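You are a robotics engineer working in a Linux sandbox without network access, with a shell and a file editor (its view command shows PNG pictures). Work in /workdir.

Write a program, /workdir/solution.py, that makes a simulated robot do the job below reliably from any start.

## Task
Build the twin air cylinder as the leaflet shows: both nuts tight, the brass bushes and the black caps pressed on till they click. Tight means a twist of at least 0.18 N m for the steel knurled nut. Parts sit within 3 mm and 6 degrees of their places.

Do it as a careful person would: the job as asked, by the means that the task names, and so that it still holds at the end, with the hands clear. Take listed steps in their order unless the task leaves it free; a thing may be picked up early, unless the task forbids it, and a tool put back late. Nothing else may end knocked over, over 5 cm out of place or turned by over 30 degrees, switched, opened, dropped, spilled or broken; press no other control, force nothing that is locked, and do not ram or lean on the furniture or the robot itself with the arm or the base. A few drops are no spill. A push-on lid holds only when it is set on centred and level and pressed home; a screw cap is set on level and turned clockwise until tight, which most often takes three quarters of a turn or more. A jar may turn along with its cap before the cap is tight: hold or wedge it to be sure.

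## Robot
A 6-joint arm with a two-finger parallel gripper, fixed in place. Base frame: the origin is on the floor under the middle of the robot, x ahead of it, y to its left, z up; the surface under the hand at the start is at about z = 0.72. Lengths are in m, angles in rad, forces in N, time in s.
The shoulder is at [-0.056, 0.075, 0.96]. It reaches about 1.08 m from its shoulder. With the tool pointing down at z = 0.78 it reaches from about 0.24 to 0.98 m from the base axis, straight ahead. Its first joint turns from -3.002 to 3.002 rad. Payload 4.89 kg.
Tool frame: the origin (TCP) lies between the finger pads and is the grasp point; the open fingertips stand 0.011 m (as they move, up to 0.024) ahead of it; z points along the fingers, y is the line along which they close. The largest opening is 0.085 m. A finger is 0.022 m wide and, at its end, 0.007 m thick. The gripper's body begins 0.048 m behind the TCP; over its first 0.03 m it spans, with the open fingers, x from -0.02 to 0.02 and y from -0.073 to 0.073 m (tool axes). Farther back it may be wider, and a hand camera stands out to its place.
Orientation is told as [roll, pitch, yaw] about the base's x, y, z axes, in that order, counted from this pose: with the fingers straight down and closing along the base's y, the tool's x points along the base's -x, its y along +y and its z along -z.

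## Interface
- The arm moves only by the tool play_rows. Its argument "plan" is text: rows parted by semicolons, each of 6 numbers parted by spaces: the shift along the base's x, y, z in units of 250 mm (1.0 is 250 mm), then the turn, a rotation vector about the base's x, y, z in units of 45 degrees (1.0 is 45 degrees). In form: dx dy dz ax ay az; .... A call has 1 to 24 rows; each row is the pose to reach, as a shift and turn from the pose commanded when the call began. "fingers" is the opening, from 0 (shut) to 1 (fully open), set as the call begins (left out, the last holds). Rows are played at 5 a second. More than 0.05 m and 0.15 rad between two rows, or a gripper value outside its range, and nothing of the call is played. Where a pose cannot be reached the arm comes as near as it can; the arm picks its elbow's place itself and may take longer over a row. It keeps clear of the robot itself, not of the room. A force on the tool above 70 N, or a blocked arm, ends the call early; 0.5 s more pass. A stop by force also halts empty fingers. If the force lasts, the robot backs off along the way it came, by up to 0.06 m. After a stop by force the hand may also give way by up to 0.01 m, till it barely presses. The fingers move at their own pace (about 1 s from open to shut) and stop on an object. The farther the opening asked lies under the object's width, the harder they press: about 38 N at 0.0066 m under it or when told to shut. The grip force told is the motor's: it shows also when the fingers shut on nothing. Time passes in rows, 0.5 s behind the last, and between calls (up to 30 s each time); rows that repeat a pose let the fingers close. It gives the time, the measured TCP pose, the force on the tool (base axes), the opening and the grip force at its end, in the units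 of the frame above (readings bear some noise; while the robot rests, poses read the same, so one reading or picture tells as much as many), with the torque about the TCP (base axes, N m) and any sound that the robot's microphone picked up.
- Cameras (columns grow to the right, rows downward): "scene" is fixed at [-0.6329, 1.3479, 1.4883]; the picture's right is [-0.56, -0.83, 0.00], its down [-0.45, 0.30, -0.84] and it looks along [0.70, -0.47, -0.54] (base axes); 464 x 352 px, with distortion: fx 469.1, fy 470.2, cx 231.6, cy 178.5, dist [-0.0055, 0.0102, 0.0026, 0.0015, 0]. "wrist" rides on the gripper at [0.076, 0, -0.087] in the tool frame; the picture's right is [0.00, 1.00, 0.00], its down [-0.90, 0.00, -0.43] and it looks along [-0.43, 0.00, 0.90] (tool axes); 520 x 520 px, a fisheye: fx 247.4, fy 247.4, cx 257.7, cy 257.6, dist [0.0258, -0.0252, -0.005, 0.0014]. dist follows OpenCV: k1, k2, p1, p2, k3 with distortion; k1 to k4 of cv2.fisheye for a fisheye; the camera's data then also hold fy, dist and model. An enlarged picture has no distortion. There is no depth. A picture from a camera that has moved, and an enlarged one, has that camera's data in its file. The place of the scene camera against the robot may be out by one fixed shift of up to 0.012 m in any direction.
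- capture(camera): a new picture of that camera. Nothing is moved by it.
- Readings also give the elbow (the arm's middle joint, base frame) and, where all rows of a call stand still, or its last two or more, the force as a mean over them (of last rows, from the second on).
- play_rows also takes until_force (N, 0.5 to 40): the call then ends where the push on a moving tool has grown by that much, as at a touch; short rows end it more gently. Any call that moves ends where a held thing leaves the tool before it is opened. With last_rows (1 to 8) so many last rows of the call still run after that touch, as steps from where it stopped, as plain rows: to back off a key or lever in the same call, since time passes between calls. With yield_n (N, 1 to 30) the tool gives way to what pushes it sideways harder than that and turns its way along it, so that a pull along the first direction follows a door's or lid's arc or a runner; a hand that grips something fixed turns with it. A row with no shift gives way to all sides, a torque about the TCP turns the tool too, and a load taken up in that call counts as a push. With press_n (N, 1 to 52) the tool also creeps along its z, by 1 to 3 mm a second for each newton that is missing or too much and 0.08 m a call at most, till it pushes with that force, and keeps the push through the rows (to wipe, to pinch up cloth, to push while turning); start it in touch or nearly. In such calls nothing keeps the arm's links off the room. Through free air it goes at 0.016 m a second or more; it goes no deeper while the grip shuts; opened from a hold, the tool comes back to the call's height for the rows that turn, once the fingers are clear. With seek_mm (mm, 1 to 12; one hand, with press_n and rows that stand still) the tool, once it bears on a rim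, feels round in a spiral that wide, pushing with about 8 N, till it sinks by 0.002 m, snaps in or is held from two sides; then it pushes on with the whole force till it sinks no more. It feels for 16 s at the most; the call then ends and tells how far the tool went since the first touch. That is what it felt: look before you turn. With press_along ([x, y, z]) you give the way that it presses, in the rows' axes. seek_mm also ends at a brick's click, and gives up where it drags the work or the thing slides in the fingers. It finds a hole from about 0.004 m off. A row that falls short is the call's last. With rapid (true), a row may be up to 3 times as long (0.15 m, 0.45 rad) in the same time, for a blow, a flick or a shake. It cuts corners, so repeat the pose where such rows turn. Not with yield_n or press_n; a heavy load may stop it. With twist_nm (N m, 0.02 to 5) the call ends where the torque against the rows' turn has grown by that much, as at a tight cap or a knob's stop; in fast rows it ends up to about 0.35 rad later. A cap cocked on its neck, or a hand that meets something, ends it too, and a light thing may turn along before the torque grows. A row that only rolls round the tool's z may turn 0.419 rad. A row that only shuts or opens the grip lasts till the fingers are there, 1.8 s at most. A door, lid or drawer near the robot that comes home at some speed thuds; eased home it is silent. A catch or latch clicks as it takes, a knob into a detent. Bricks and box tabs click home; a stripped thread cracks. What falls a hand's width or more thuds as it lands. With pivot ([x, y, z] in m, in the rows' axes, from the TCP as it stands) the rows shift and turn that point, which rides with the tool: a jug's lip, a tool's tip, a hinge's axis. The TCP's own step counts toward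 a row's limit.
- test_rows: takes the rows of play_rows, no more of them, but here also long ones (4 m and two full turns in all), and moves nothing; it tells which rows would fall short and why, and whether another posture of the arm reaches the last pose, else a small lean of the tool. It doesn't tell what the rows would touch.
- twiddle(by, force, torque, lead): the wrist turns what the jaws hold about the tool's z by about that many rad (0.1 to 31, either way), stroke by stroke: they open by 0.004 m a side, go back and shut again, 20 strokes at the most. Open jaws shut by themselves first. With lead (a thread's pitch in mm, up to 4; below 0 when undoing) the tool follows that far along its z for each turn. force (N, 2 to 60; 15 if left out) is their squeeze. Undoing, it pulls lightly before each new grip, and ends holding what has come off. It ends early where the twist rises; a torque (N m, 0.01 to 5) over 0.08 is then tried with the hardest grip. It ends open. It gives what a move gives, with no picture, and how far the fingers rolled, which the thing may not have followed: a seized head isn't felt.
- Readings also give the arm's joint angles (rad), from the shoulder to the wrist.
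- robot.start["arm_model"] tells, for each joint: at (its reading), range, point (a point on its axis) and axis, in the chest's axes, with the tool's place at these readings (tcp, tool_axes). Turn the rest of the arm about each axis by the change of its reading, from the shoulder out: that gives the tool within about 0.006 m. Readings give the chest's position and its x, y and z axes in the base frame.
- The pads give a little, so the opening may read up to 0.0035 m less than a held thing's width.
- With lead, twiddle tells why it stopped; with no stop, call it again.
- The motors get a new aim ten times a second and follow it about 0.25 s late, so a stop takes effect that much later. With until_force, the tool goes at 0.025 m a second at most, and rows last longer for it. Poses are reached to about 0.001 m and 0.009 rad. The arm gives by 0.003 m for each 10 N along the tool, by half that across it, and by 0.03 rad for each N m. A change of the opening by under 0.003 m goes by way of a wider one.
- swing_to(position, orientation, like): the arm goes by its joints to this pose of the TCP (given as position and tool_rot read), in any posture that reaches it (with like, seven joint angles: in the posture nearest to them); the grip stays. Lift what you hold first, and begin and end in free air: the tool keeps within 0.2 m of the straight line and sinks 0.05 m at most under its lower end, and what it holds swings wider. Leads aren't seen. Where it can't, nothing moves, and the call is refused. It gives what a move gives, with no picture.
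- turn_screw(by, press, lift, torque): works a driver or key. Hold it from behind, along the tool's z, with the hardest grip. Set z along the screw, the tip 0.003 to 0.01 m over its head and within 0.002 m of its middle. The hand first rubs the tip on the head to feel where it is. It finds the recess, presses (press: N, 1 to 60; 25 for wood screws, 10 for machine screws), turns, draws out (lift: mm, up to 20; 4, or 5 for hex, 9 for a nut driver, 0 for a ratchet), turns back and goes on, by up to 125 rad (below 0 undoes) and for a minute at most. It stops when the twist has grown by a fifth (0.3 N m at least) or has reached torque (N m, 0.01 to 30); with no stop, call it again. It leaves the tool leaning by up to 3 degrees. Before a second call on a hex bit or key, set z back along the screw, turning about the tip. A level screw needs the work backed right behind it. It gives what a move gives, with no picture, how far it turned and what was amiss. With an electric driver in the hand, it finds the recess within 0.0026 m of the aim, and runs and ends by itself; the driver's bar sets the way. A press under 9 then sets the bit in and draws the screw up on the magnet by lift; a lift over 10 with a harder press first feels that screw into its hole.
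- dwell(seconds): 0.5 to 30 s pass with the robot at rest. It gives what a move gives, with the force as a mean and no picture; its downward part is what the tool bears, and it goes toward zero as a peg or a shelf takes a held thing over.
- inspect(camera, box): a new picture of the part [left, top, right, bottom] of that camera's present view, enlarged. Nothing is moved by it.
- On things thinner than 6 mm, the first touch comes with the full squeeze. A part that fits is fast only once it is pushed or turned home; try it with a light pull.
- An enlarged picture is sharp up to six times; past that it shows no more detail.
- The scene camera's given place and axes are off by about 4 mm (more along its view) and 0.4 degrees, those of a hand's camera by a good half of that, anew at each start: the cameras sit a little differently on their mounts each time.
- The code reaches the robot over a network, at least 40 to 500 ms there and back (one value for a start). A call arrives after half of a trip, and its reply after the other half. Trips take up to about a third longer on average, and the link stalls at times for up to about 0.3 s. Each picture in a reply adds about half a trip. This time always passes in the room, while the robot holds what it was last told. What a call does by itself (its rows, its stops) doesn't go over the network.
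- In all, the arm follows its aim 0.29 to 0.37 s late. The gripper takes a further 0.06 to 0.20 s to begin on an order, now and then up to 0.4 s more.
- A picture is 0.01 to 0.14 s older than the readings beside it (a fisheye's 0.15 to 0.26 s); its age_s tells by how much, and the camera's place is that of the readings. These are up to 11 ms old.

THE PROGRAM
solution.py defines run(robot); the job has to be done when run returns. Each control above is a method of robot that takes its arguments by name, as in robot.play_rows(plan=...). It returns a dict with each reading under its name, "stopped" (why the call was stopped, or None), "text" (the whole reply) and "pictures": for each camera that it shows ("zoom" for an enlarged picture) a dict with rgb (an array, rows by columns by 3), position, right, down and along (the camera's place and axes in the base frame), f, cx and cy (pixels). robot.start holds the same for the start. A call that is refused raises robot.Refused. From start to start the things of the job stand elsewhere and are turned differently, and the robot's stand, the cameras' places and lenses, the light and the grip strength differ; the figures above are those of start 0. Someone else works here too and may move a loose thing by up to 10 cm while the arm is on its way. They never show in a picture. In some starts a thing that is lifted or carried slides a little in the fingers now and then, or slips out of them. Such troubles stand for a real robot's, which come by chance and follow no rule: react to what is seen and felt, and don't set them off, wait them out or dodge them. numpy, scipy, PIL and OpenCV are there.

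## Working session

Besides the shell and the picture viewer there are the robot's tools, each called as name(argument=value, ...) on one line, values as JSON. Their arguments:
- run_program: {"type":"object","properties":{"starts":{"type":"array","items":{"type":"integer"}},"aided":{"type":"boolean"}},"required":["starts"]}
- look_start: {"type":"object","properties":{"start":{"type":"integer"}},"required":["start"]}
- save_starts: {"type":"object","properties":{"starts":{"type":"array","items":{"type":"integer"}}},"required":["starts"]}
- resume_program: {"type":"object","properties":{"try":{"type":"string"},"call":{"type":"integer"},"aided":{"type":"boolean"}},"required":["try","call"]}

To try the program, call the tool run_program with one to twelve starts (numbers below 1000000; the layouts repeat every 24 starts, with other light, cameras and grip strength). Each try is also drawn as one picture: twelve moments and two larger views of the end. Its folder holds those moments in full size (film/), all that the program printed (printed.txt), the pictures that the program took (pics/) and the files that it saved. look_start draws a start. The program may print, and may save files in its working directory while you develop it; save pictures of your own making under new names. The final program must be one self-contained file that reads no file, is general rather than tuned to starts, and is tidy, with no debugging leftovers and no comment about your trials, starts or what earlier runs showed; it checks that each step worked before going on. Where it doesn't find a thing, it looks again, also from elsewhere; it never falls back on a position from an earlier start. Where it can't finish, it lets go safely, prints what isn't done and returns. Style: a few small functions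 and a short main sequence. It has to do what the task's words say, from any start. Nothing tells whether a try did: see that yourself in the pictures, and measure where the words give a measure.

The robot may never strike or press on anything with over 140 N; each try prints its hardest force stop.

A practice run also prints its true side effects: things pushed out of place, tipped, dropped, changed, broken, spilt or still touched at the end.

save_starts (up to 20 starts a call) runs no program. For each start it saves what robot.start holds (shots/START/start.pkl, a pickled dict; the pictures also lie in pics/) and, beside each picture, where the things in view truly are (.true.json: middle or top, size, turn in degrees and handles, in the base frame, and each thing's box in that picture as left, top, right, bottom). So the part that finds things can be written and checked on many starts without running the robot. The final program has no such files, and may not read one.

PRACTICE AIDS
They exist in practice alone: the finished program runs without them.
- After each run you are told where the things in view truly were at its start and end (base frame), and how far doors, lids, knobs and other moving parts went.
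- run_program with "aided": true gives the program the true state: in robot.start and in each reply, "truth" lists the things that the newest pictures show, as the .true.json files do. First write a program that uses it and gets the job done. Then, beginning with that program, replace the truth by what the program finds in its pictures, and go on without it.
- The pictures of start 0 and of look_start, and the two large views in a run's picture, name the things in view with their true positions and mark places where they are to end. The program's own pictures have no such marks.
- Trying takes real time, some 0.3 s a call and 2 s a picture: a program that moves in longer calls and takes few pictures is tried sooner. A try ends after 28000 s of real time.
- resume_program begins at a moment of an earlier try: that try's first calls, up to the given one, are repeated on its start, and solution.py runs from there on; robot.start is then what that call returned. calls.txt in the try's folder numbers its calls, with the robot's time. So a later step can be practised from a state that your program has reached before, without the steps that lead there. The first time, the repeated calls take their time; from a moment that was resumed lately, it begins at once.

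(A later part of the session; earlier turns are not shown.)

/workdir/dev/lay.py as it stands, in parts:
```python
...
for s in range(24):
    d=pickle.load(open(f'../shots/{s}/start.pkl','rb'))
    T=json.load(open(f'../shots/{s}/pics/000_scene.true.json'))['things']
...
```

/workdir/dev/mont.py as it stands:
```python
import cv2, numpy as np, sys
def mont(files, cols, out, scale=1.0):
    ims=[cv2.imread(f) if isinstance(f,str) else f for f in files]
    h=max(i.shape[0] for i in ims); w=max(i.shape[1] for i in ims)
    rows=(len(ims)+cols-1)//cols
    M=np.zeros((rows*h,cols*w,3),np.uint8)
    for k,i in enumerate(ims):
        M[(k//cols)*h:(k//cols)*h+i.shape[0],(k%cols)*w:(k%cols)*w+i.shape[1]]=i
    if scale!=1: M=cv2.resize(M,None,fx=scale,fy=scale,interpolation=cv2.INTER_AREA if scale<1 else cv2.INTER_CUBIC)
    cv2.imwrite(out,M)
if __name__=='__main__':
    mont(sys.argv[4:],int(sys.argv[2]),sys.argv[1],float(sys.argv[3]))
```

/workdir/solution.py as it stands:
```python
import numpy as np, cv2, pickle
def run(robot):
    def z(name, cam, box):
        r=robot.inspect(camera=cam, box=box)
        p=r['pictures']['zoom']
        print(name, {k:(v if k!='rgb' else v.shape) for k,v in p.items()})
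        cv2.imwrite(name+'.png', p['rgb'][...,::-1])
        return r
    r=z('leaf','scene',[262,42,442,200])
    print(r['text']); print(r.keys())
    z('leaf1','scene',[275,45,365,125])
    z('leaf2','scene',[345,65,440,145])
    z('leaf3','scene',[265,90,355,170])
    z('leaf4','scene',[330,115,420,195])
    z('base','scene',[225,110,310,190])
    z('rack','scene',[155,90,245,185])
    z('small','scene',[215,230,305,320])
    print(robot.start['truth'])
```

View /workdir/dev/m.png

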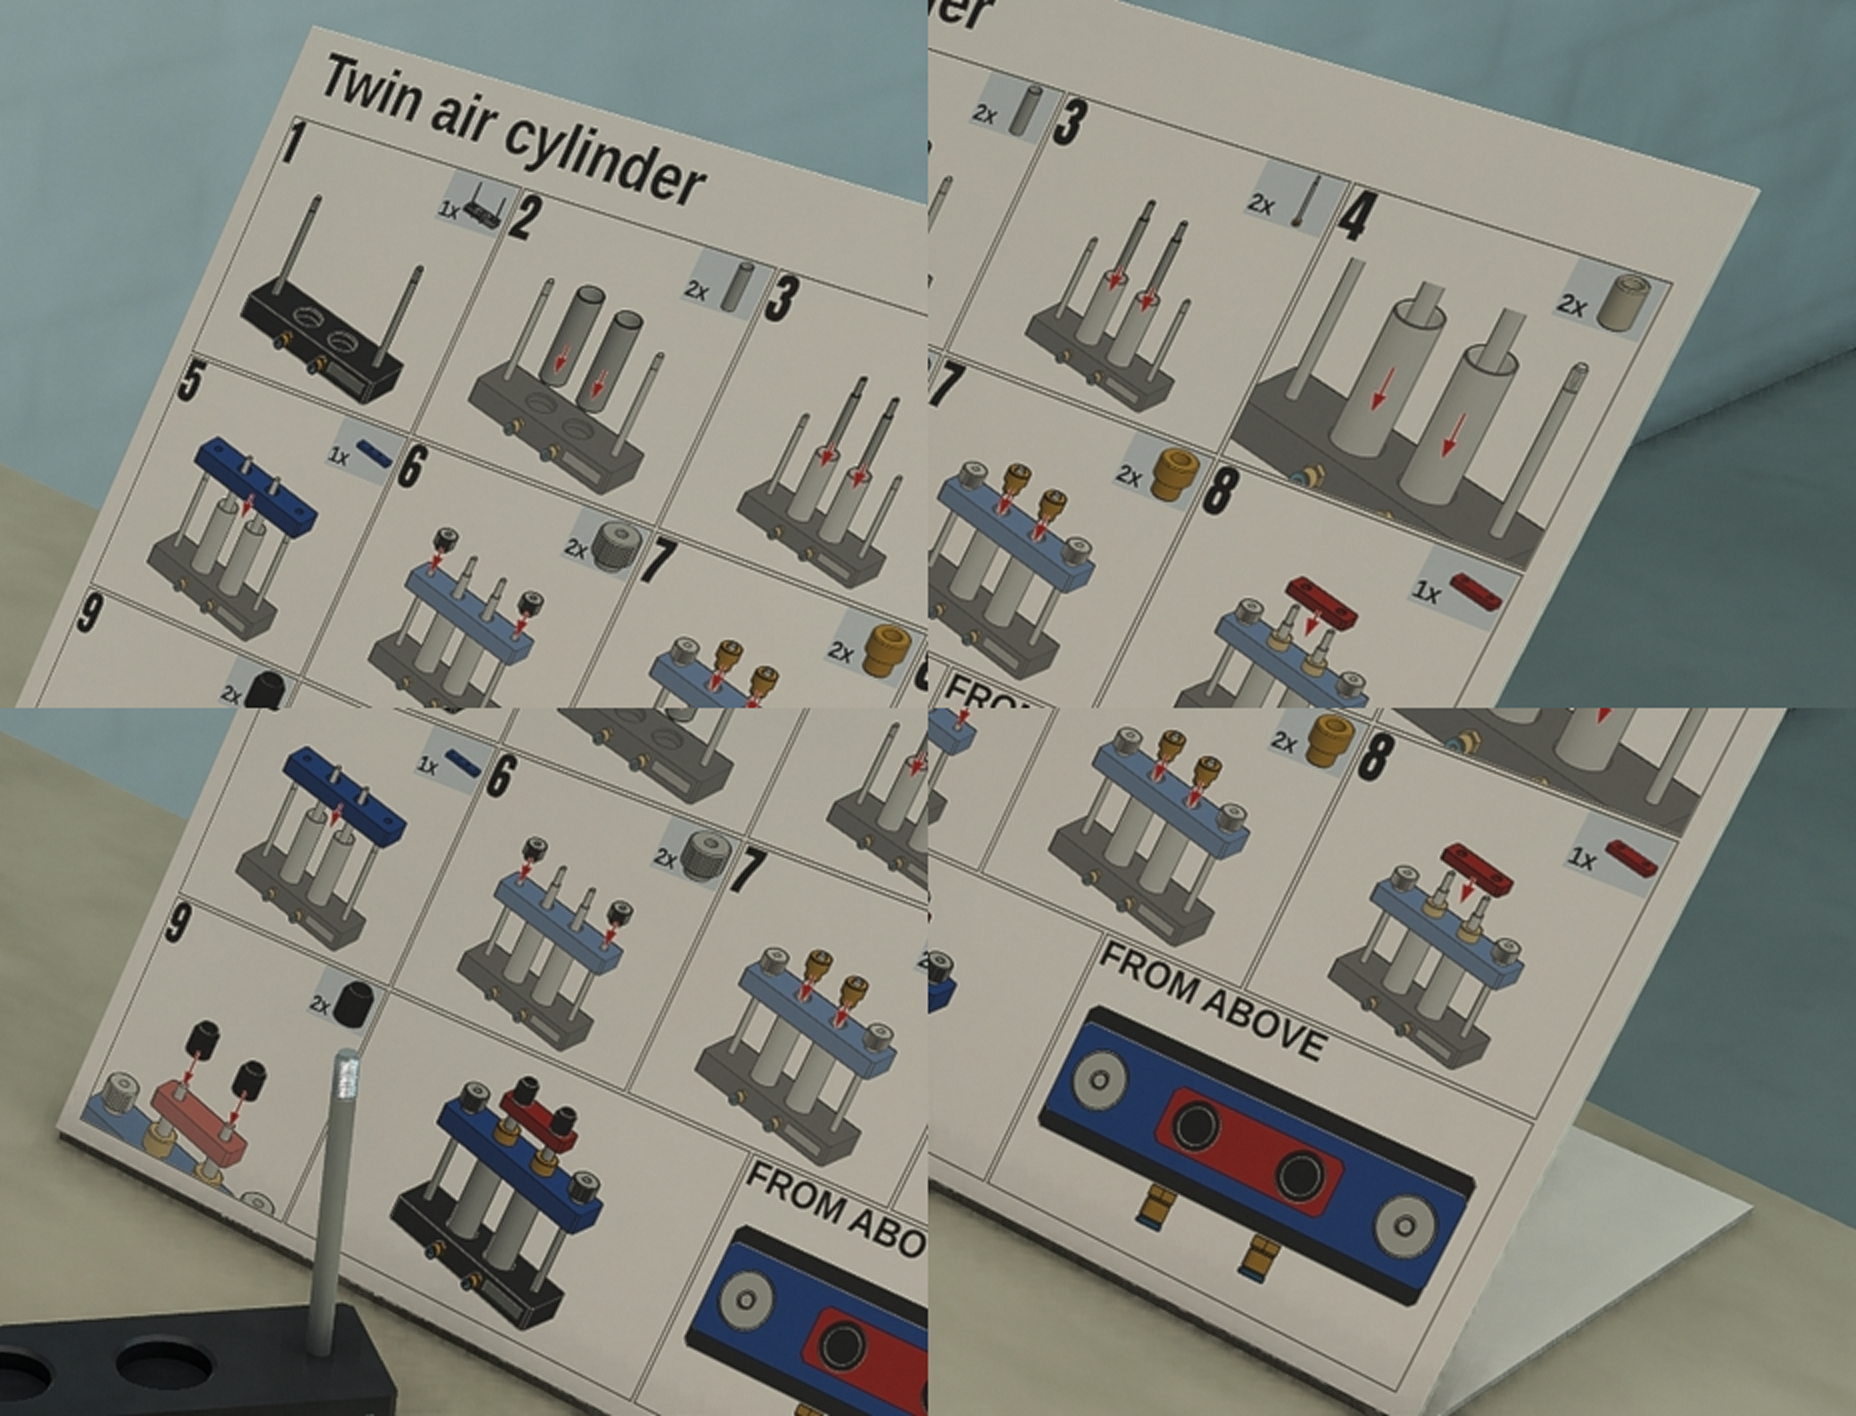

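View /workdir/dev/m2.png

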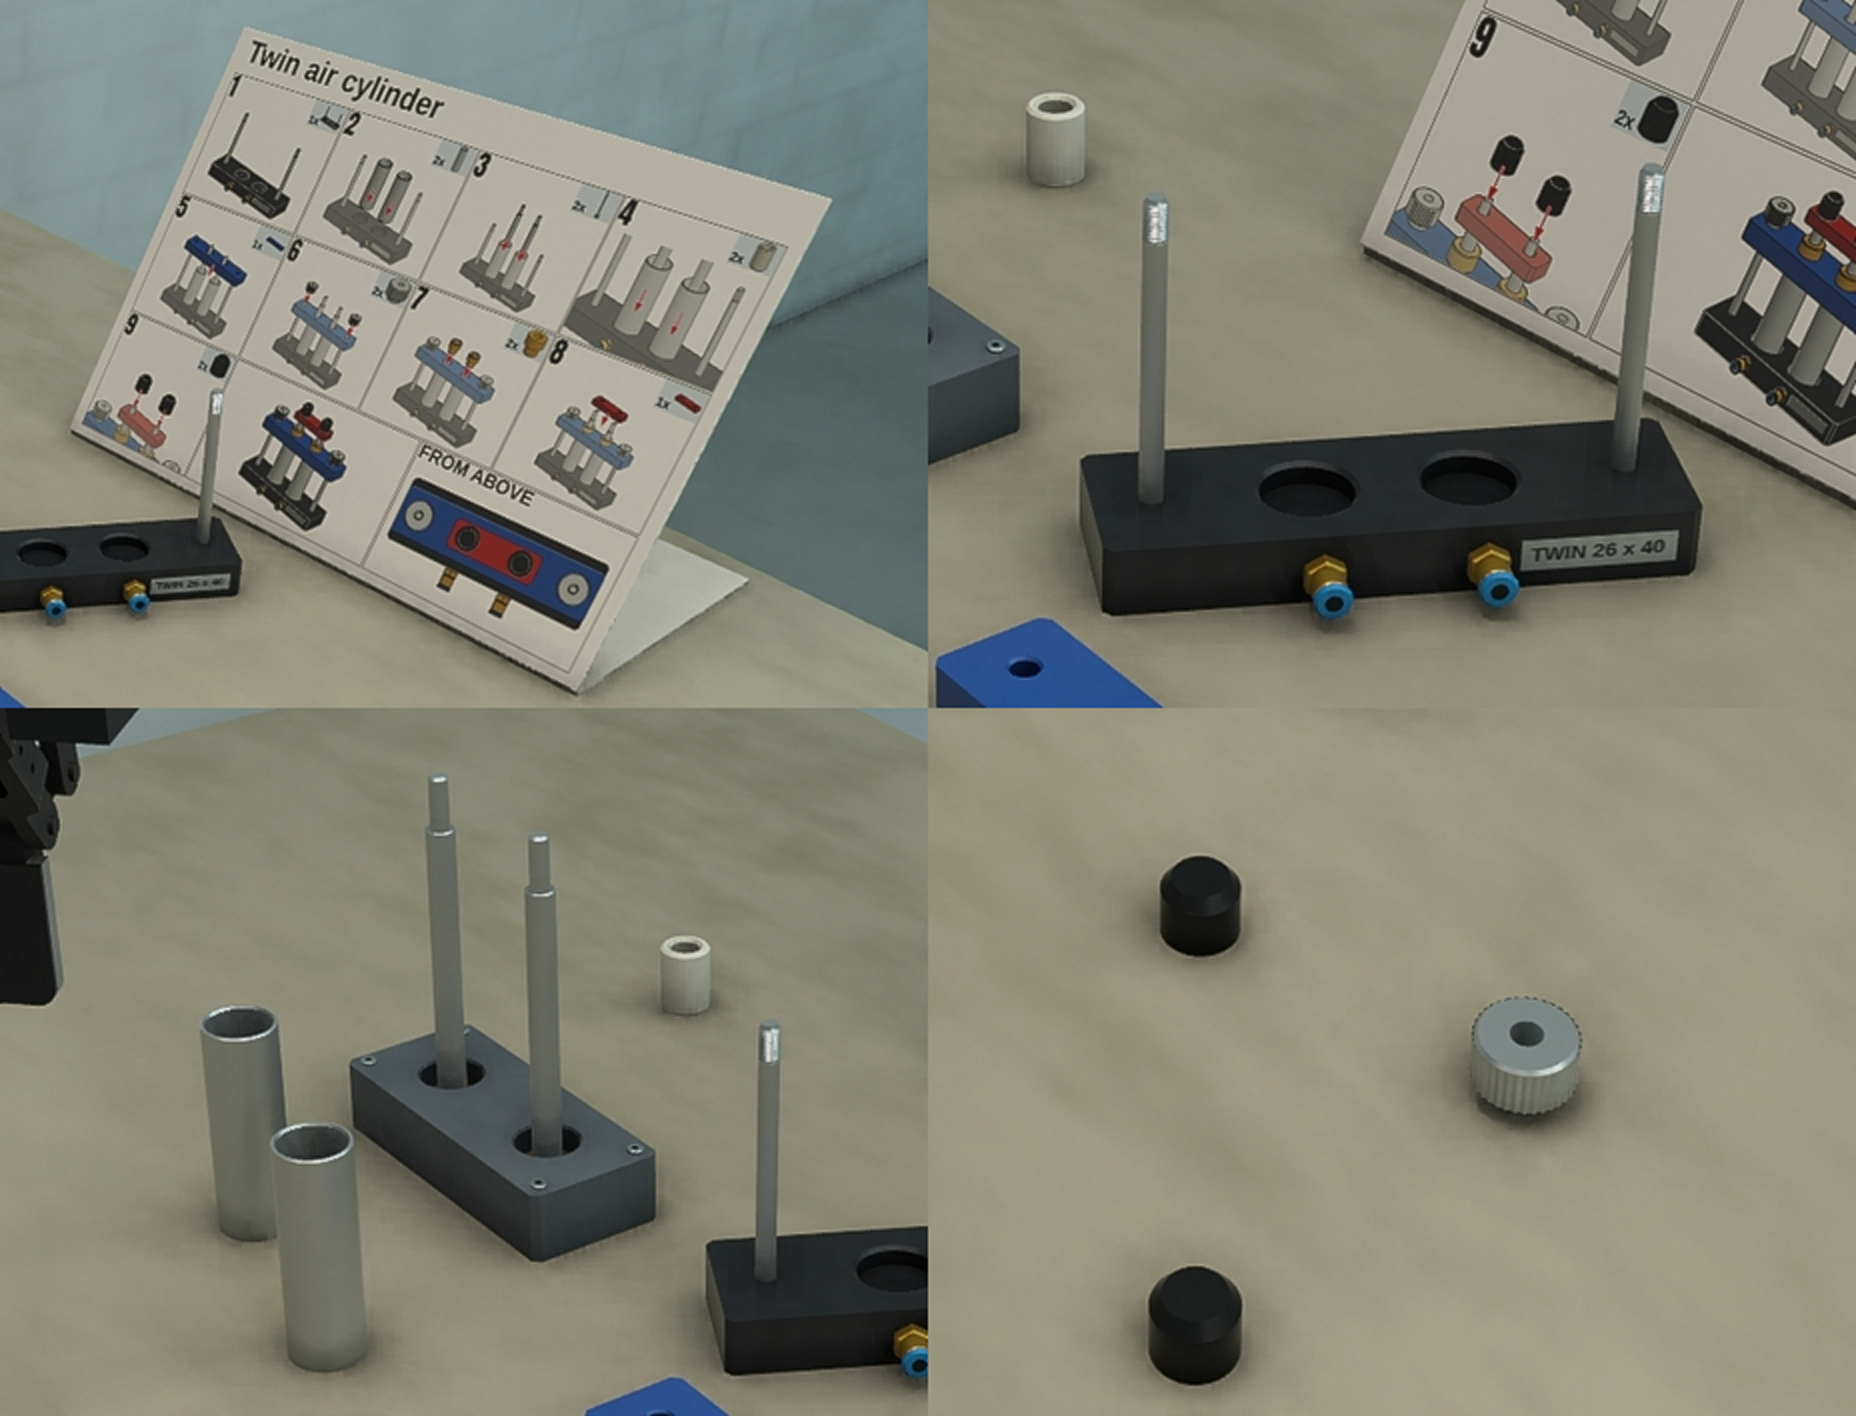

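```bash
cd /workdir; cat > dev/lib0.py <<'E'
import numpy as np, cv2, pickle
from scipy.spatial.transform import Rotation as Rot
R0=np.diag([-1.,1,-1])
def Rz(a): return Rot.from_rotvec([0,0,a]).as_matrix()
class Arm:
    def __init__(s,robot):
        s.r=robot; s.log=[]; s.take(robot.start); s.cp,s.cR=s.p.copy(),s.R.copy(); s.truth=robot.start.get('truth')
    def take(s,r):
        if 'position' in r:
            s.last=r; s.p=np.array(r['position']); s.R=Rot.from_euler('xyz',r['tool_rot']).as_matrix()@R0
        if r.get('truth'): s.truth=r['truth']
        return r
    def sync(s): s.cp,s.cR=s.p.copy(),s.R.copy()
    def move(s,p=None,R=None,step=.045,turn=.14,hold=0,**kw):
        p=s.cp if p is None else np.array(p,float); R=s.cR if R is None else R
        while True:
            d=p-s.cp; w=Rot.from_matrix(R@s.cR.T).as_rotvec()
            n=max(1,int(np.ceil(max(np.linalg.norm(d)/step,np.linalg.norm(w)/turn))))
            m=min(n,24-hold)
            fr=[k/n for k in range(1,m+1)]+[m/n]*hold
            plan='; '.join(' '.join('%.6f'%x for x in np.r_[d*f/.25,w*f/(np.pi/4)]) for f in fr)
            r=s.take(s.r.play_rows(plan=plan,**kw))
            s.cp=s.cp+d*m/n; s.cR=Rot.from_rotvec(w*m/n).as_matrix()@s.cR
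            if r['stopped'] or 'press_n' in kw or 'yield_n' in kw: s.sync(); return r
            if m==n: return r
    def show(s,tag=''):
        r=s.last
        known={'stopped','text','clock','position','tool_rot','wrist_force','torque','grip_width','gripper_force','joint angles','elbow','chest position','chest axes','pictures','truth','arm_model'}
        print(tag,'t',r['clock'],'p',r['position'],'err',np.round((s.p-s.cp)*1e3,1),'rot',r['tool_rot'],'F',r['wrist_force'],'T',r['torque'],'w',r['grip_width'],r['gripper_force'],r['stopped'] or '',{k:v for k,v in r.items() if k not in known} or '')
    def pic(s,name,box=None,cam='wrist'):
        r=s.r.inspect(camera=cam,box=[float(b) for b in box]) if box is not None else s.r.capture(camera=cam)
        s.take(r)
        p=dict(list(r['pictures'].values())[0]); p.update(name=name,tcp=s.p.copy(),R=s.R.copy(),truth=r.get('truth'),box=box,cp=s.cp.copy(),cR=s.cR.copy(),joints=s.last['joint angles'])
        s.log.append(p); pickle.dump(s.log,open('log.pkl','wb'))
        return p
    def pix(s,X):
        w=s.r.start['pictures'].get('wrist') if 'pictures' in s.r.start else None
        q=s.R.T@(np.array(X)-s.p)-np.array([.076,0,-.087])
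        c=np.array([[0,1,0],[-.902,0,-.4319],[-.4319,0,.902]])@q
        th=np.arctan2(np.hypot(c[0],c[1]),c[2]); th=th*(1+.0258*th**2-.0252*th**4-.005*th**6+.0014*th**8)
        return np.array([257.7,257.6])+247.4*th*c[:2]/np.hypot(c[0],c[1])
    def zoom(s,name,X,half):
        u=s.pix(X); return s.pic(name,[round(u[0]-half),round(u[1]-half),round(u[0]+half),round(u[1]+half)])
def things(T,name): return [t for t in T if name in t['name']]
E
cat dev/lib0.py - > solution.py <<'E'
def run(robot):
    a=Arm(robot); T=robot.start['truth']
    r=a.move(a.p+[0,0,.01]); print(r['text']); print(r.keys(), r['pictures'].keys())
    r=robot.capture(camera='wrist'); print(r['text']); print(r.keys())
    b=things(T,'base')[0]; c=np.array(b['centre']); y=np.radians(b['yaw'])
    for k,yy in enumerate([y-np.pi/2,y,y+np.pi/2]):
        a.move([c[0],c[1],.90],Rz(yy)@R0,hold=2); a.show('base'); print(a.last['joint angles'])
        a.pic('basefull%d'%k); a.zoom('base%d'%k,[c[0],c[1],.745],130)
    for n,h,dz,half in [('head',.74,.80,150),('yoke',.732,.79,80),('nut',.73,.78,44),('bush',.732,.78,44),('cap',.73,.78,44),('sleeve',.735,.79,44),('barrel',.77,.85,70),('piston',.83,.92,110)]:
        t=things(T,n)[0 if n!='barrel' else 1]; c=np.array(t['centre'])
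        yy=np.radians((t['yaw']+90+90)%180-90) if n in('head','yoke') else .5
        a.move([a.cp[0],a.cp[1],.95]); a.move([c[0],c[1],.95],Rz(yy)@R0); a.move([c[0],c[1],dz],hold=2); a.show(n)
        a.zoom(n,[c[0],c[1],h],half)
    a.pic('last')
E
```

```text
(no output)
```

run_program(starts=[1], aided=true)

```text
start 1: the program ran to its end; ended at 58 s after 44 calls; force stops 0; side effects: none; picture: runs/004_start1/film.png
truly, at the start (base frame, m): cylinder base middle [0.658, 0.58, 0.785], turned 16.0 degrees; blue cylinder head middle [0.61, 0.42, 0.73], turned -46.0 degrees; red yoke middle [0.863, 0.437, 0.726], turned -1.0 degrees; cylinder barrel middle [0.372, 0.615, 0.765], turned -179.0 degrees; piston rod middle [0.435, 0.697, 0.803], turned -45.0 degrees; white stop sleeve middle [0.293, 0.409, 0.735], turned -1.0 degrees; cylinder barrel middle [0.423, 0.529, 0.765], turned -14.0 degrees; piston rod middle [0.484, 0.647, 0.803], turned -45.0 degrees; white stop sleeve middle [0.512, 0.83, 0.735], turned 20.0 degrees; steel knurled nut middle [0.872, 0.132, 0.73], turned -51.0 degrees; brass guide bush middle [0.939, 0.311, 0.732], turned -173.0 degrees; black buffer cap middle [0.616, 0.237, 0.729], turned 84.0 degrees; steel knurled nut middle [0.705, 0.192, 0.73], turned -156.0 degrees; brass guide bush middle [0.466, 0.298, 0.732], turned -88.0 degrees; black buffer cap middle [0.633, 0.1, 0.729], turned -107.0 degrees
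truly, at the end (base frame, m): cylinder base middle [0.658, 0.58, 0.785], turned 16.0 degrees; blue cylinder head middle [0.61, 0.42, 0.73], turned -46.0 degrees; red yoke middle [0.863, 0.437, 0.726], turned -1.0 degrees; cylinder barrel middle [0.372, 0.615, 0.765], turned -179.0 degrees; piston rod middle [0.435, 0.697, 0.803], turned -45.0 degrees; white stop sleeve middle [0.293, 0.409, 0.735], turned -1.0 degrees; cylinder barrel middle [0.423, 0.529, 0.765], turned -14.0 degrees; piston rod middle [0.484, 0.647, 0.803], turned -45.0 degrees; white stop sleeve middle [0.512, 0.83, 0.735], turned 20.0 degrees; steel knurled nut middle [0.872, 0.132, 0.73], turned -51.0 degrees; brass guide bush middle [0.939, 0.311, 0.732], turned -173.0 degrees; black buffer cap middle [0.616, 0.237, 0.729], turned 84.0 degrees; steel knurled nut middle [0.705, 0.192, 0.73], turned -156.0 degrees; brass guide bush middle [0.466, 0.298, 0.732], turned -88.0 degrees; black buffer cap middle [0.633, 0.1, 0.729], turned -107.0 degrees
4, 1.904]
base t 8.5 p [0.6582, 0.5801, 0.8999] err [ 0.2  0.1 -0.1] rot [0.002, -0.004, 0.276] F [0.1, -0.1, 0.5] T [0.02, 0.02, 0.06] w 0.085 0.1  {'mean force': [0.04, -0.09, 0.0], "joints allow a turn about the tool's z of": [2.618, -3.316]}
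[0.609, 0.916, 0.0, 0.855, 1.775, 1.569, 0.333]
base t 12.3 p [0.6581, 0.5801, 0.9] err [0.1 0.1 0. ] rot [0.0, -0.002, 1.849] F [0.9, -0.1, 0.4] T [0.01, 0.0, -0.03] w 0.085 0.0  {'mean force': [-0.04, -0.12, 0.01], "joints allow a turn about the tool's z of": [4.189, -1.745]}
[0.609, 0.918, 0.0, 0.848, 1.766, 1.569, -1.241]
head t 18.2 p [0.6097, 0.4195, 0.8008] err [-0.3 -0.5  0.8] rot [0.0, -0.004, 0.77] F [0.7, 0.3, -0.7] T [0.01, 0.01, 0.04] w 0.085 0.0  {'mean force': [0.7, 0.19, -0.45], "joints allow a turn about the tool's z of": [3.316, -2.618]}
yoke t 24.0 p [0.8425, 0.4353, 0.7897] err [-20.5  -1.7  -0.3] rot [-0.005, 0.0, 1.492] F [0.4, -0.3, -0.6] T [-0.01, 0.02, 0.04] w 0.085 0.1  {'mean force': [0.23, 0.16, -0.39], "joints allow a turn about the tool's z of": [4.189, -1.92]}
nut t 30.1 p [0.8502, 0.1305, 0.7794] err [-21.8  -1.5  -0.6] rot [-0.003, -0.007, 0.436] F [0.3, -0.4, -0.4] T [-0.01, -0.01, 0.01] w 0.085 0.2  {'mean force': [0.33, 0.27, -0.45], "joints allow a turn about the tool's z of": [3.491, -2.618]}
bush t 35.7 p [0.9093, 0.2847, 0.7784] err [-29.7 -26.3  -1.6] rot [-0.003, -0.005, 0.436] F [0.0, -0.2, 0.4] T [0.01, 0.01, 0.0] w 0.085 0.1  {'mean force': [0.5, 0.35, -0.29], "joints allow a turn about the tool's z of": [3.316, -2.793]}
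cap t 42.1 p [0.585, 0.2104, 0.7802] err [-31.  -26.6   0.2] rot [-0.004, -0.005, 0.436] F [-0.5, 1.0, -0.2] T [0.0, -0.04, 0.0] w 0.085 0.0  {'mean force': [0.32, 0.06, -0.26], "joints allow a turn about the tool's z of": [3.316, -2.618]}
sleeve t 48.4 p [0.2611, 0.3839, 0.7905] err [-31.9 -25.1   0.5] rot [-0.003, -0.005, 0.436] F [0.4, 0.8, 0.2] T [0.0, 0.01, 0.0] w 0.085 0.1  {'mean force': [0.39, 0.81, -0.59], "joints allow a turn about the tool's z of": [2.618, -3.316]}
barrel t 53.6 p [0.3926, 0.503, 0.85] err [-30.4 -26.    0. ] rot [-0.004, -0.007, 0.436] F [-0.4, 0.5, -0.1] T [-0.04, -0.01, 0.0] w 0.085 0.1  {'mean force': [0.39, 0.07, -0.3], "joints allow a turn about the tool's z of": [2.618, -3.316]}
piston t 58.0 p [0.405, 0.6714, 0.9201] err [-30.  -25.6   0.1] rot [-0.003, -0.007, 0.436] F [0.2, -0.1, -0.1] T [0.01, 0.03, -0.01] w 0.085 0.0  {'mean force': [0.25, 0.19, -0.62], "joints allow a turn about the tool's z of": [2.443, -3.491]}
```

```bash
cd /workdir/runs/004_start1; head -c 2200 printed.txt; ls pics | grep png; python3 ../../dev/mont.py ../../dev/m.png 4 0.9 pics/*zoom.png pics/002_wrist.png
```

```text
clock: 1.0
position: [0.4324, 0.2082, 1.0258]
tool_rot: [0.0, 0.0, 0.0]
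wrist_force: [0.5, 0.7, -0.1]
torque: [0.01, 0.03, -0.01]
grip_width: 0.085
gripper_force: 0.0
joint angles: [0.19, -0.168, 0.0, 2.026, 1.859, 1.571, 0.19]
elbow: [-0.0101, -0.0067, 1.3812]
joints allow a turn about the tool's z of: [2.793, -3.142]
chest position: [-0.0, 0.0002, 0.96]
chest axes: [[1.0, 0.0, 0.0], [0.0, 1.0, 0.0], [0.0, 0.0, 1.0]]
dict_keys(['stopped', 'text', 'clock', 'position', 'tool_rot', 'wrist_force', 'torque', 'grip_width', 'gripper_force', 'joint angles', 'elbow', "joints allow a turn about the tool's z of", 'chest position', 'chest axes', 'truth', 'pictures']) dict_keys([])
taken
dict_keys(['stopped', 'text', 'taken', 'truth', 'pictures'])
base t 4.6 p [0.6579, 0.5801, 0.8991] err [-0.1  0.1 -0.9] rot [0.0, -0.004, -1.293] F [0.0, 0.4, 0.9] T [-0.05, 0.01, 0.01] w 0.085 0.1  {'mean force': [0.25, 0.35, 0.41], "joints allow a turn about the tool's z of": [1.047, -4.887]}
[0.609, 0.92, 0.0, 0.846, 1.766, 1.574, 1.904]
base t 8.5 p [0.6582, 0.5801, 0.8999] err [ 0.2  0.1 -0.1] rot [0.002, -0.004, 0.276] F [0.1, -0.1, 0.5] T [0.02, 0.02, 0.06] w 0.085 0.1  {'mean force': [0.04, -0.09, 0.0], "joints allow a turn about the tool's z of": [2.618, -3.316]}
[0.609, 0.916, 0.0, 0.855, 1.775, 1.569, 0.333]
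base t 12.3 p [0.6581, 0.5801, 0.9] err [0.1 0.1 0. ] rot [0.0, -0.002, 1.849] F [0.9, -0.1, 0.4] T [0.01, 0.0, -0.03] w 0.085 0.0  {'mean force': [-0.04, -0.12, 0.01], "joints allow a turn about the tool's z of": [4.189, -1.745]}
[0.609, 0.918, 0.0, 0.848, 1.766, 1.569, -1.241]
head t 18.2 p [0.6097, 0.4195, 0.8008] err [-0.3 -0.5  0.8] rot [0.0, -0.004, 0.77] F [0.7, 0.3, -0.7] T [0.01, 0.01, 0.04] w 0.085 0.0  {'mean force': [0.7, 0.19, -0.45], "joints allow a turn about the tool's z of": [3.316, -2.618]}
yoke t 24.0 p [0.8425, 0.4353, 0.7897] err [-20.5  -1.7  -0.3] rot [-0.005, 0.0, 1.492] F [0.4, -0.3, -0.6] T [-0.01, 0.02, 0.04] w 0.085 0.1  {'mean force': [0.23, 0.16, -0.39], "joints allow a turn about the tool's z of": [4.189, -1.92]}
nut t 30.1 p [0.8502, 0.1305, 0.7794] err [-21.8  -1.5  -0.6] rot [-0.003, -0.007, 0.436] F [0.3, -0.4, -0.4] T [-0.01, -0.01, 0.01] w000_scene.png
000_wrist.png
002_wrist.png
004_wrist.png
005_zoom.png
008_wrist.png
009_zoom.png
011_wrist.png
012_zoom.png
017_zoom.png
022_zoom.png
027_zoom.png
032_zoom.png
037_zoom.png
042_zoom.png
047_zoom.png
052_zoom.png
053_wrist.png
```

View /workdir/dev/m.png

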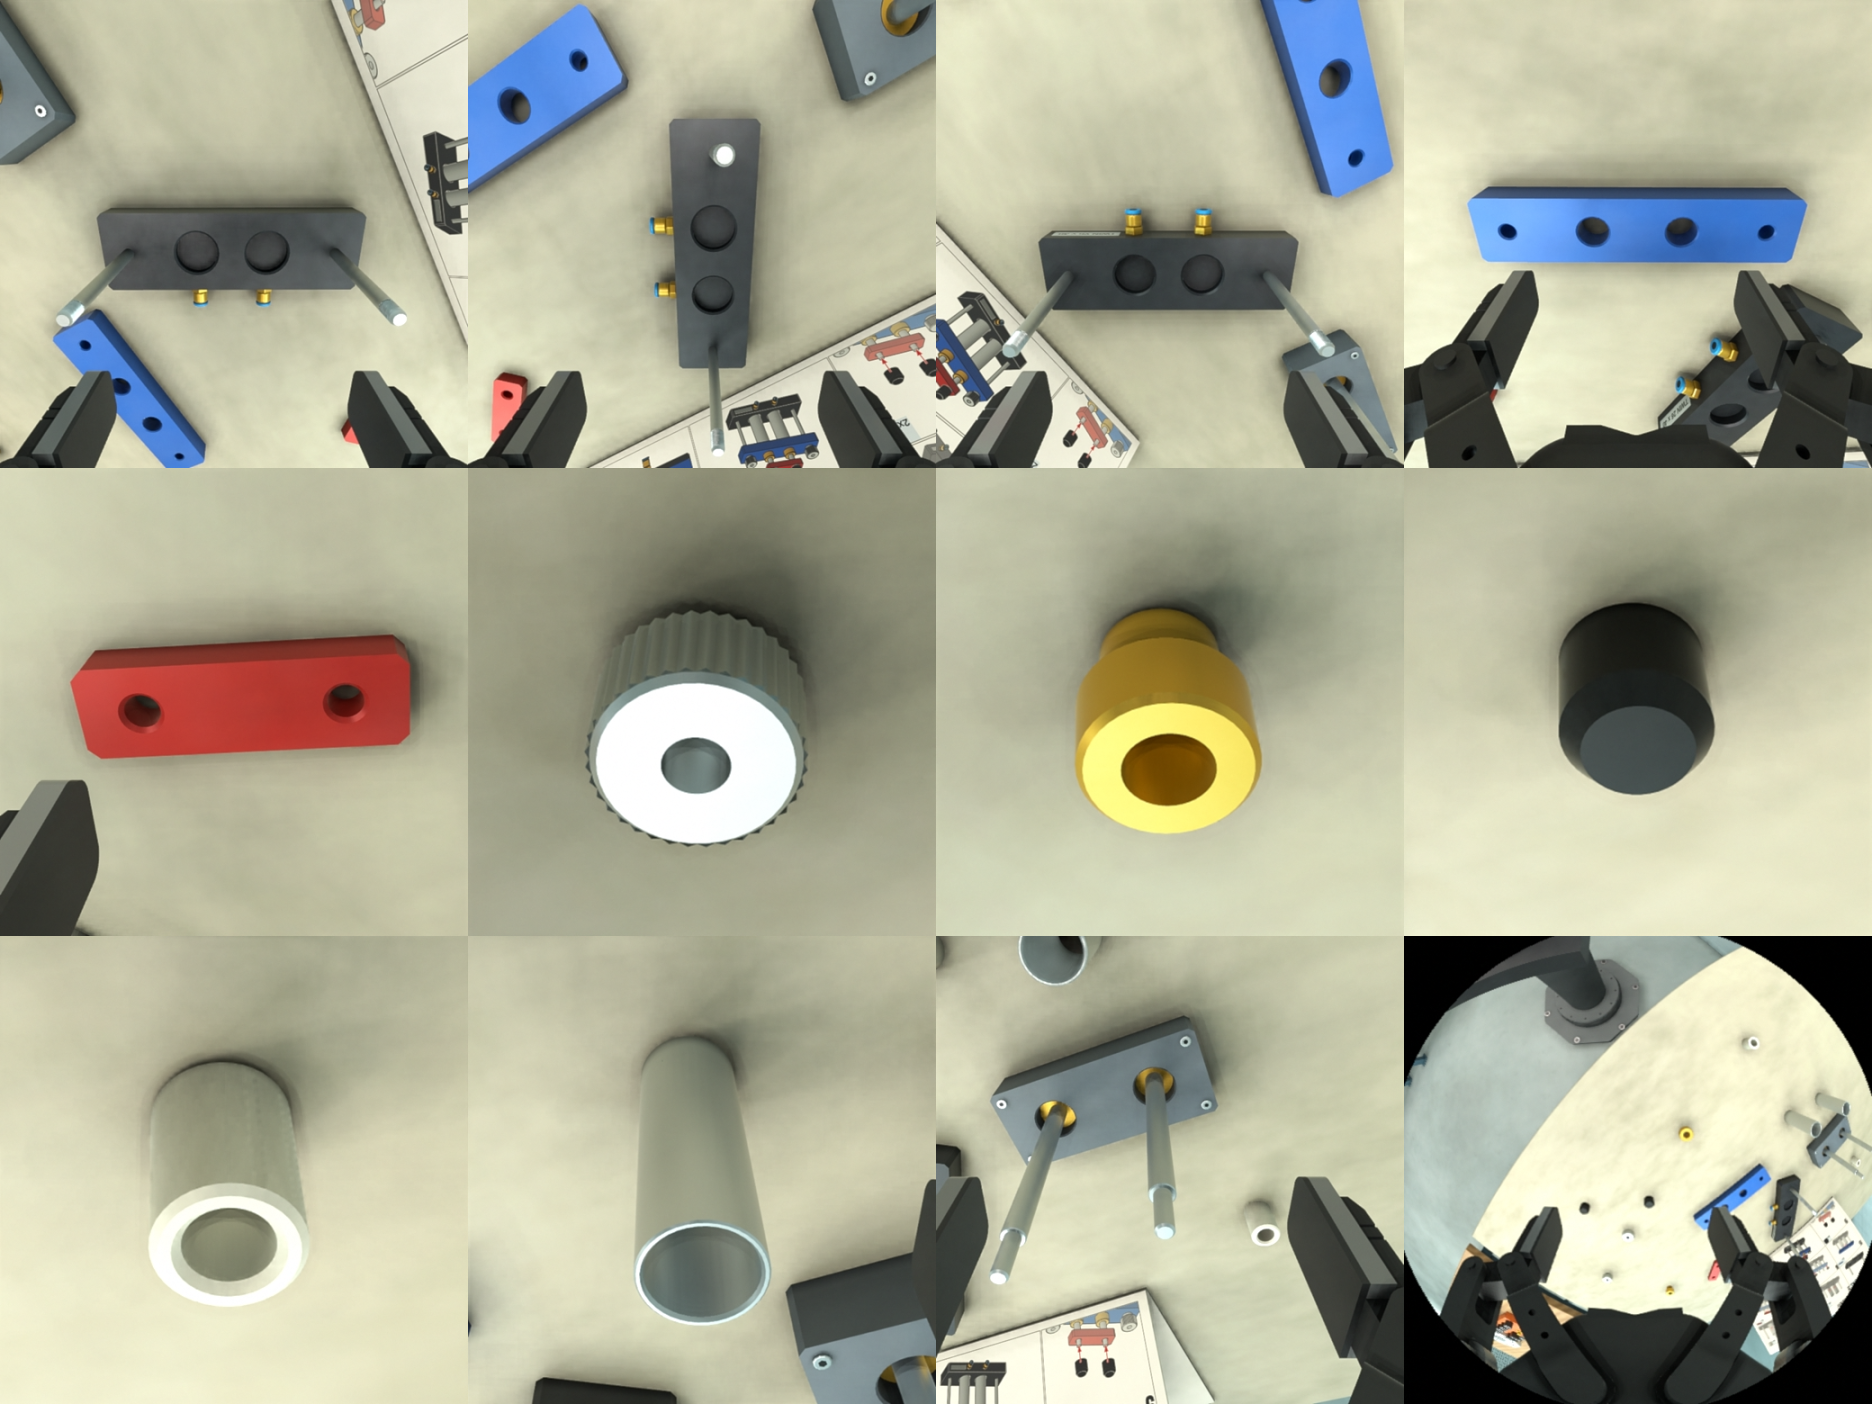

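```bash
cd /workdir; cat > dev/reach.py <<'E'
import json, pickle, numpy as np
for s in range(24):
    d=pickle.load(open(f'shots/{s}/start.pkl','rb'))
    T=json.load(open(f'shots/{s}/pics/000_scene.true.json'))['things']
    m=d['arm_model']; p=np.array(m['point']); o=p[0]
    w=d['pictures']['wrist']
    out=[]
    for t in T:
        c=np.array(t['centre'][:2])-o[:2]; r=np.hypot(*c); az=np.degrees(np.arctan2(c[1],c[0]))
        if t['name']!='leaflet' and (r>.87 or 'base' in t['name']): out.append('%s %.3f'%(t['name'].split()[-1],r)+(' (%d)'%((t['yaw']-az+90)%180-90) if t['size'][0]>.05 else ''))
    print(s,o,np.round((np.array(m['tcp'])+[0,0,.96]-d['position'])*1e3,1),np.round((w['position']-d['position'])*1e3,1),w['cx'],w['cy'],T[0]['foot_top_z'][0],out)
E
python3 dev/reach.py; python3 -c "
import pickle,numpy as np
np.set_printoptions(precision=4,suppress=True,linewidth=200)
for p in pickle.load(open('runs/004_start1/log.pkl','rb')):
    print(p['name'],p['R'].T@(p['position']-p['tcp']),p['R'].T@p['right'],p['R'].T@p['along'],p['f'],p['cx'],p['cy'],p['box'],p['age_s'])
"
```

```text
0 [0.06 0.   0.  ] [-0.3  0.5  0.1] [-76.9  -0.5  85.9] 257.7 257.6 0.72 ['base 0.885 (69)', 'yoke 0.930 (61)', 'cap 0.904']
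1 [0.06 0.   0.  ] [0.  0.2 0. ] [-75.9   1.7  85.9] 257.7 257.6 0.72 ['base 0.833 (-28)', 'yoke 0.914 (-29)', 'sleeve 0.945', 'bush 0.932']
2 [0.06 0.   0.  ] [ 0.1  0.1 -0.2] [-74.    0.9  85.5] 257.7 257.6 0.72 ['base 0.646 (-70)', 'head 0.907 (12)', 'yoke 0.879 (-85)']
3 [0.06 0.   0.  ] [ 0.  -0.2 -0. ] [-74.7  -0.8  86.3] 257.7 257.6 0.72 ['base 0.682 (33)', 'head 0.956 (-21)', 'barrel 0.874', 'cap 1.028']
4 [0.06 0.   0.  ] [ 0.1 -0.2  0. ] [-77.5   0.6  85.6] 257.7 257.6 0.72 ['base 0.842 (22)', 'sleeve 0.873', 'nut 0.955', 'cap 0.924']
5 [0.06 0.   0.  ] [ 0.2 -0.2  0.2] [-75.9  -2.   85.9] 257.7 257.6 0.72 ['base 0.694 (-63)', 'head 1.038 (48)', 'yoke 0.888 (-54)', 'rod 0.911', 'rod 0.907', 'sleeve 0.974', 'bush 0.903']
6 [0.06 0.   0.  ] [0.  0.1 0.1] [-75.7  -1.   86.2] 257.7 257.6 0.72 ['base 0.569 (-44)']
7 [0.06 0.   0.  ] [0.1 0.1 0.2] [-76.8  -0.8  86.2] 257.7 257.6 0.72 ['base 0.721 (-81)', 'yoke 1.021 (-25)', 'sleeve 0.887', 'nut 0.875']
8 [0.06 0.   0.  ] [-0.1 -0.1  0.1] [-76.9   0.2  86. ] 257.7 257.6 0.72 ['base 0.706 (-85)', 'barrel 0.900', 'bush 0.963']
9 [0.06 0.   0.  ] [ 0.1  0.1 -0.1] [-76.4  -1.4  85.7] 257.7 257.6 0.72 ['base 0.688 (89)', 'head 0.923 (-14)']
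10 [0.06 0.   0.  ] [0.1 0.  0.1] [-77.3   0.7  85.8] 257.7 257.6 0.72 ['base 0.589 (-41)', 'head 0.948 (-59)', 'yoke 0.923 (-58)', 'sleeve 0.922', 'nut 0.930']
11 [0.06 0.   0.  ] [0.  0.1 0. ] [-73.9  -0.1  85.7] 257.7 257.6 0.72 ['base 0.696 (-78)', 'head 0.893 (9)', 'rod 0.887', 'sleeve 0.892', 'rod 0.872', 'nut 1.004', 'cap 0.910']
12 [0.06 0.   0.  ] [ 0.1 -0.1  0.1] [-75.8  -1.6  86. ] 257.7 257.6 0.72 ['base 0.883 (-70)', 'sleeve 0.902', 'nut 0.958', 'cap 0.913']
13 [0.06 0.   0.  ] [ 0.1  0.  -0.1] [-76.5   0.9  86. ] 257.7 257.6 0.72 ['base 0.697 (-77)', 'head 0.907 (-45)', 'barrel 0.912', 'barrel 0.969']
14 [0.06 0.   0.  ] [-0.3 -0.1 -0.1] [-76.   -1.8  85.6] 257.7 257.6 0.72 ['base 0.646 (68)', 'head 1.014 (54)', 'yoke 1.004 (83)', 'rod 0.876', 'sleeve 0.908', 'barrel 0.913', 'nut 0.911']
15 [0.06 0.   0.  ] [ 0.2 -0.1  0. ] [-74.3  -0.5  86. ] 257.7 257.6 0.72 ['base 0.529 (7)', 'rod 0.902', 'rod 0.882', 'bush 0.918', 'nut 0.903']
16 [0.06 0.   0.  ] [0.  0.1 0.1] [-74.6   0.4  85.8] 257.7 257.6 0.72 ['base 0.808 (42)', 'yoke 0.911 (4)', 'cap 0.887']
17 [0.06 0.   0.  ] [-0.2  0.  -0.1] [-75.3  -1.3  86. ] 257.7 257.6 0.72 ['base 0.766 (29)', 'head 1.049 (71)', 'barrel 0.892', 'sleeve 0.894', 'bush 0.971', 'cap 1.055']
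18 [0.06 0.   0.  ] [ 0.1  0.1 -0.1] [-74.9   1.7  85.5] 257.7 257.6 0.72 ['base 0.805 (-8)', 'rod 0.902', 'rod 0.882', 'sleeve 0.891', 'nut 0.903', 'cap 0.886']
19 [0.06 0.   0.  ] [-0.2  0.1  0. ] [-74.6  -1.   85.7] 257.7 257.6 0.72 ['base 0.655 (-30)']
20 [0.06 0.   0.  ] [0.1 0.1 0. ] [-74.5  -1.   85.8] 257.7 257.6 0.72 ['base 0.883 (22)', 'sleeve 0.906', 'bush 0.871', 'nut 1.025']
21 [0.06 0.   0.  ] [ 0.3 -0.1  0.2] [-75.7   0.9  86.1] 257.7 257.6 0.72 ['base 0.710 (-4)', 'head 0.933 (-65)', 'barrel 0.871']
22 [0.06 0.   0.  ] [ 0.  -0.1  0. ] [-74.6   0.9  85.9] 257.7 257.6 0.72 ['base 0.751 (-61)', 'head 0.949 (-89)', 'rod 0.902', 'rod 0.882', 'cap 0.966']
23 [0.06 0.   0.  ] [ 0.1 -0.3  0.1] [-75.8  -1.4  86.2] 257.7 257.6 0.72 ['base 0.696 (-80)', 'barrel 0.870']
basefull0 [ 0.0768  0.0004 -0.0859] [-0.0003  0.9999 -0.001 ] [-0.4307  0.0007  0.9024] 247.4 257.7 257.6 None 0.238
base0 [ 0.0768  0.0004 -0.0859] [-0.0003  0.9999 -0.0011] [-0.4307  0.0008  0.9025] 371.7 259.0 343.3 [128, 92, 388, 352] 0.231
basefull1 [ 0.0755  0.0017 -0.0859] [-0.0005  1.      0.0002] [-0.4308 -0.0004  0.9024] 247.4 257.7 257.6 None 0.24
base1 [ 0.0755  0.0017 -0.0859] [-0.0007  0.9999  0.0003] [-0.4308 -0.0005  0.9024] 371.7 261.6 343.3 [127, 92, 387, 352] 0.237
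basefull2 [ 0.0742  0.     -0.0859] [0.0001 1.     0.0005] [-0.4292 -0.0004  0.9033] 247.4 257.7 257.6 None 0.222
base2 [ 0.0742  0.     -0.0859] [-0.      0.9999  0.0005] [-0.4291 -0.0005  0.9033] 371.7 259.0 343.3 [128, 92, 388, 352] 0.252
head [ 0.0748  0.001  -0.086 ] [-0.0009  1.0001 -0.0001] [-0.43   -0.0003  0.9028] 314.1 259.0 242.4 [108, 115, 408, 415] 0.249
yoke [ 0.0743  0.0003 -0.0861] [0.0004 1.     0.0013] [-0.4307 -0.001   0.9025] 723.5 361.8 213.0 [148, 191, 308, 351] 0.238
nut [ 0.0752  0.0012 -0.0862] [0.0006 1.     0.0002] [-0.4299  0.0001  0.9029] 1385.6 330.0 14.6 [202, 255, 290, 343] 0.231
bush [ 0.0754  0.0014 -0.086 ] [0.0007 0.9999 0.0013] [-0.4313 -0.0009  0.9022] 1322.0 164.1 -109.6 [230, 278, 318, 366] 0.238
cap [ 0.0752  0.0012 -0.0857] [0.0007 1.     0.0004] [-0.4313  0.      0.9022] 1329.2 169.5 -99.7 [229, 276, 317, 364] 0.252
sleeve [ 0.0754  0.0012 -0.0857] [0.0009 0.9999 0.0016] [-0.4315 -0.0011  0.9021] 1343.8 181.0 -73.0 [227, 271, 315, 359] 0.227
barrel [ 0.0751  0.0014 -0.0859] [0.0008 1.     0.0004] [-0.4295 -0.0001  0.903 ] 837.3 207.8 116.0 [201, 225, 341, 365] 0.226
piston [ 0.075   0.0014 -0.086 ] [0.001  1.     0.0016] [-0.4297 -0.0011  0.9029] 482.1 225.8 178.5 [160, 178, 380, 398] 0.249
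last [ 0.075   0.0014 -0.086 ] [0.001  1.     0.0016] [-0.4298 -0.001   0.9029] 247.4 257.7 257.6 None 0.232
```

```bash
cd /workdir; cat > dev/ortho.py <<'E'
import json, pickle, numpy as np, cv2
from mont import mont
ims=[]
for s in range(24):
    d=pickle.load(open(f'../shots/{s}/start.pkl','rb')); p=d['pictures']['scene']
    v,u=np.mgrid[0:320,0:320]; X=np.stack([1.3-v*.005,1.1-u*.005-(.4 if s in(12,23) else 0),0*u+.72],-1)
    c=(X-p['position'])@np.array([p['right'],p['down'],p['along']]).T
    c[c[...,2]<.01]=[9,9,.01]
    im=cv2.remap(p['rgb'][...,::-1],(p['cx']+p['f']*c[...,0]/c[...,2]).astype('f4'),(p['cy']+p['fy']*c[...,1]/c[...,2]).astype('f4'),1)
    o=(int((1.1-(.4 if s in(12,23) else 0))/.005),int(1.24/.005))
    for r in(.02,.5,.8,.92): cv2.circle(im,o,int(r/.005),(0,255,255),1)
    cv2.putText(im,str(s),(5,20),0,.7,(255,255,255)); ims.append(im)
    print(s,p['dist'],p['model'],p['rgb'].shape,end=' | ')
mont(ims,6,'m.png')
E
cd dev; python3 ortho.py
```

```text
0 [-0.0055  0.0102  0.0026  0.0015  0.    ] radial (352, 464, 3) | 1 [-0.0055  0.0102  0.0026  0.0015  0.    ] radial (352, 464, 3) | 2 [-0.0055  0.0102  0.0026  0.0015  0.    ] radial (352, 464, 3) | 3 [-0.0055  0.0102  0.0026  0.0015  0.    ] radial (352, 464, 3) | 4 [-0.0055  0.0102  0.0026  0.0015  0.    ] radial (352, 464, 3) | 5 [-0.0055  0.0102  0.0026  0.0015  0.    ] radial (352, 464, 3) | 6 [-0.0055  0.0102  0.0026  0.0015  0.    ] radial (352, 464, 3) | 7 [-0.0055  0.0102  0.0026  0.0015  0.    ] radial (352, 464, 3) | 8 [-0.0055  0.0102  0.0026  0.0015  0.    ] radial (352, 464, 3) | 9 [-0.0055  0.0102  0.0026  0.0015  0.    ] radial (352, 464, 3) | 10 [-0.0055  0.0102  0.0026  0.0015  0.    ] radial (352, 464, 3) | 11 [-0.0055  0.0102  0.0026  0.0015  0.    ] radial (352, 464, 3) |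 12 [-0.0055  0.0102  0.0026  0.0015  0.    ] radial (352, 464, 3) | 13 [-0.0055  0.0102  0.0026  0.0015  0.    ] radial (352, 464, 3) | 14 [-0.0055  0.0102  0.0026  0.0015  0.    ] radial (352, 464, 3) | 15 [-0.0055  0.0102  0.0026  0.0015  0.    ] radial (352, 464, 3) | 16 [-0.0055  0.0102  0.0026  0.0015  0.    ] radial (352, 464, 3) | 17 [-0.0055  0.0102  0.0026  0.0015  0.    ] radial (352, 464, 3) | 18 [-0.0055  0.0102  0.0026  0.0015  0.    ] radial (352, 464, 3) | 19 [-0.0055  0.0102  0.0026  0.0015  0.    ] radial (352, 464, 3) | 20 [-0.0055  0.0102  0.0026  0.0015  0.    ] radial (352, 464, 3) | 21 [-0.0055  0.0102  0.0026  0.0015  0.    ] radial (352, 464, 3) | 22 [-0.0055  0.0102  0.0026  0.0015  0.    ] radial (352, 464, 3) | 23 [-0.0055  0.0102  0.0026  0.0015  0.    ] radial (352, 464, 3) | 
```

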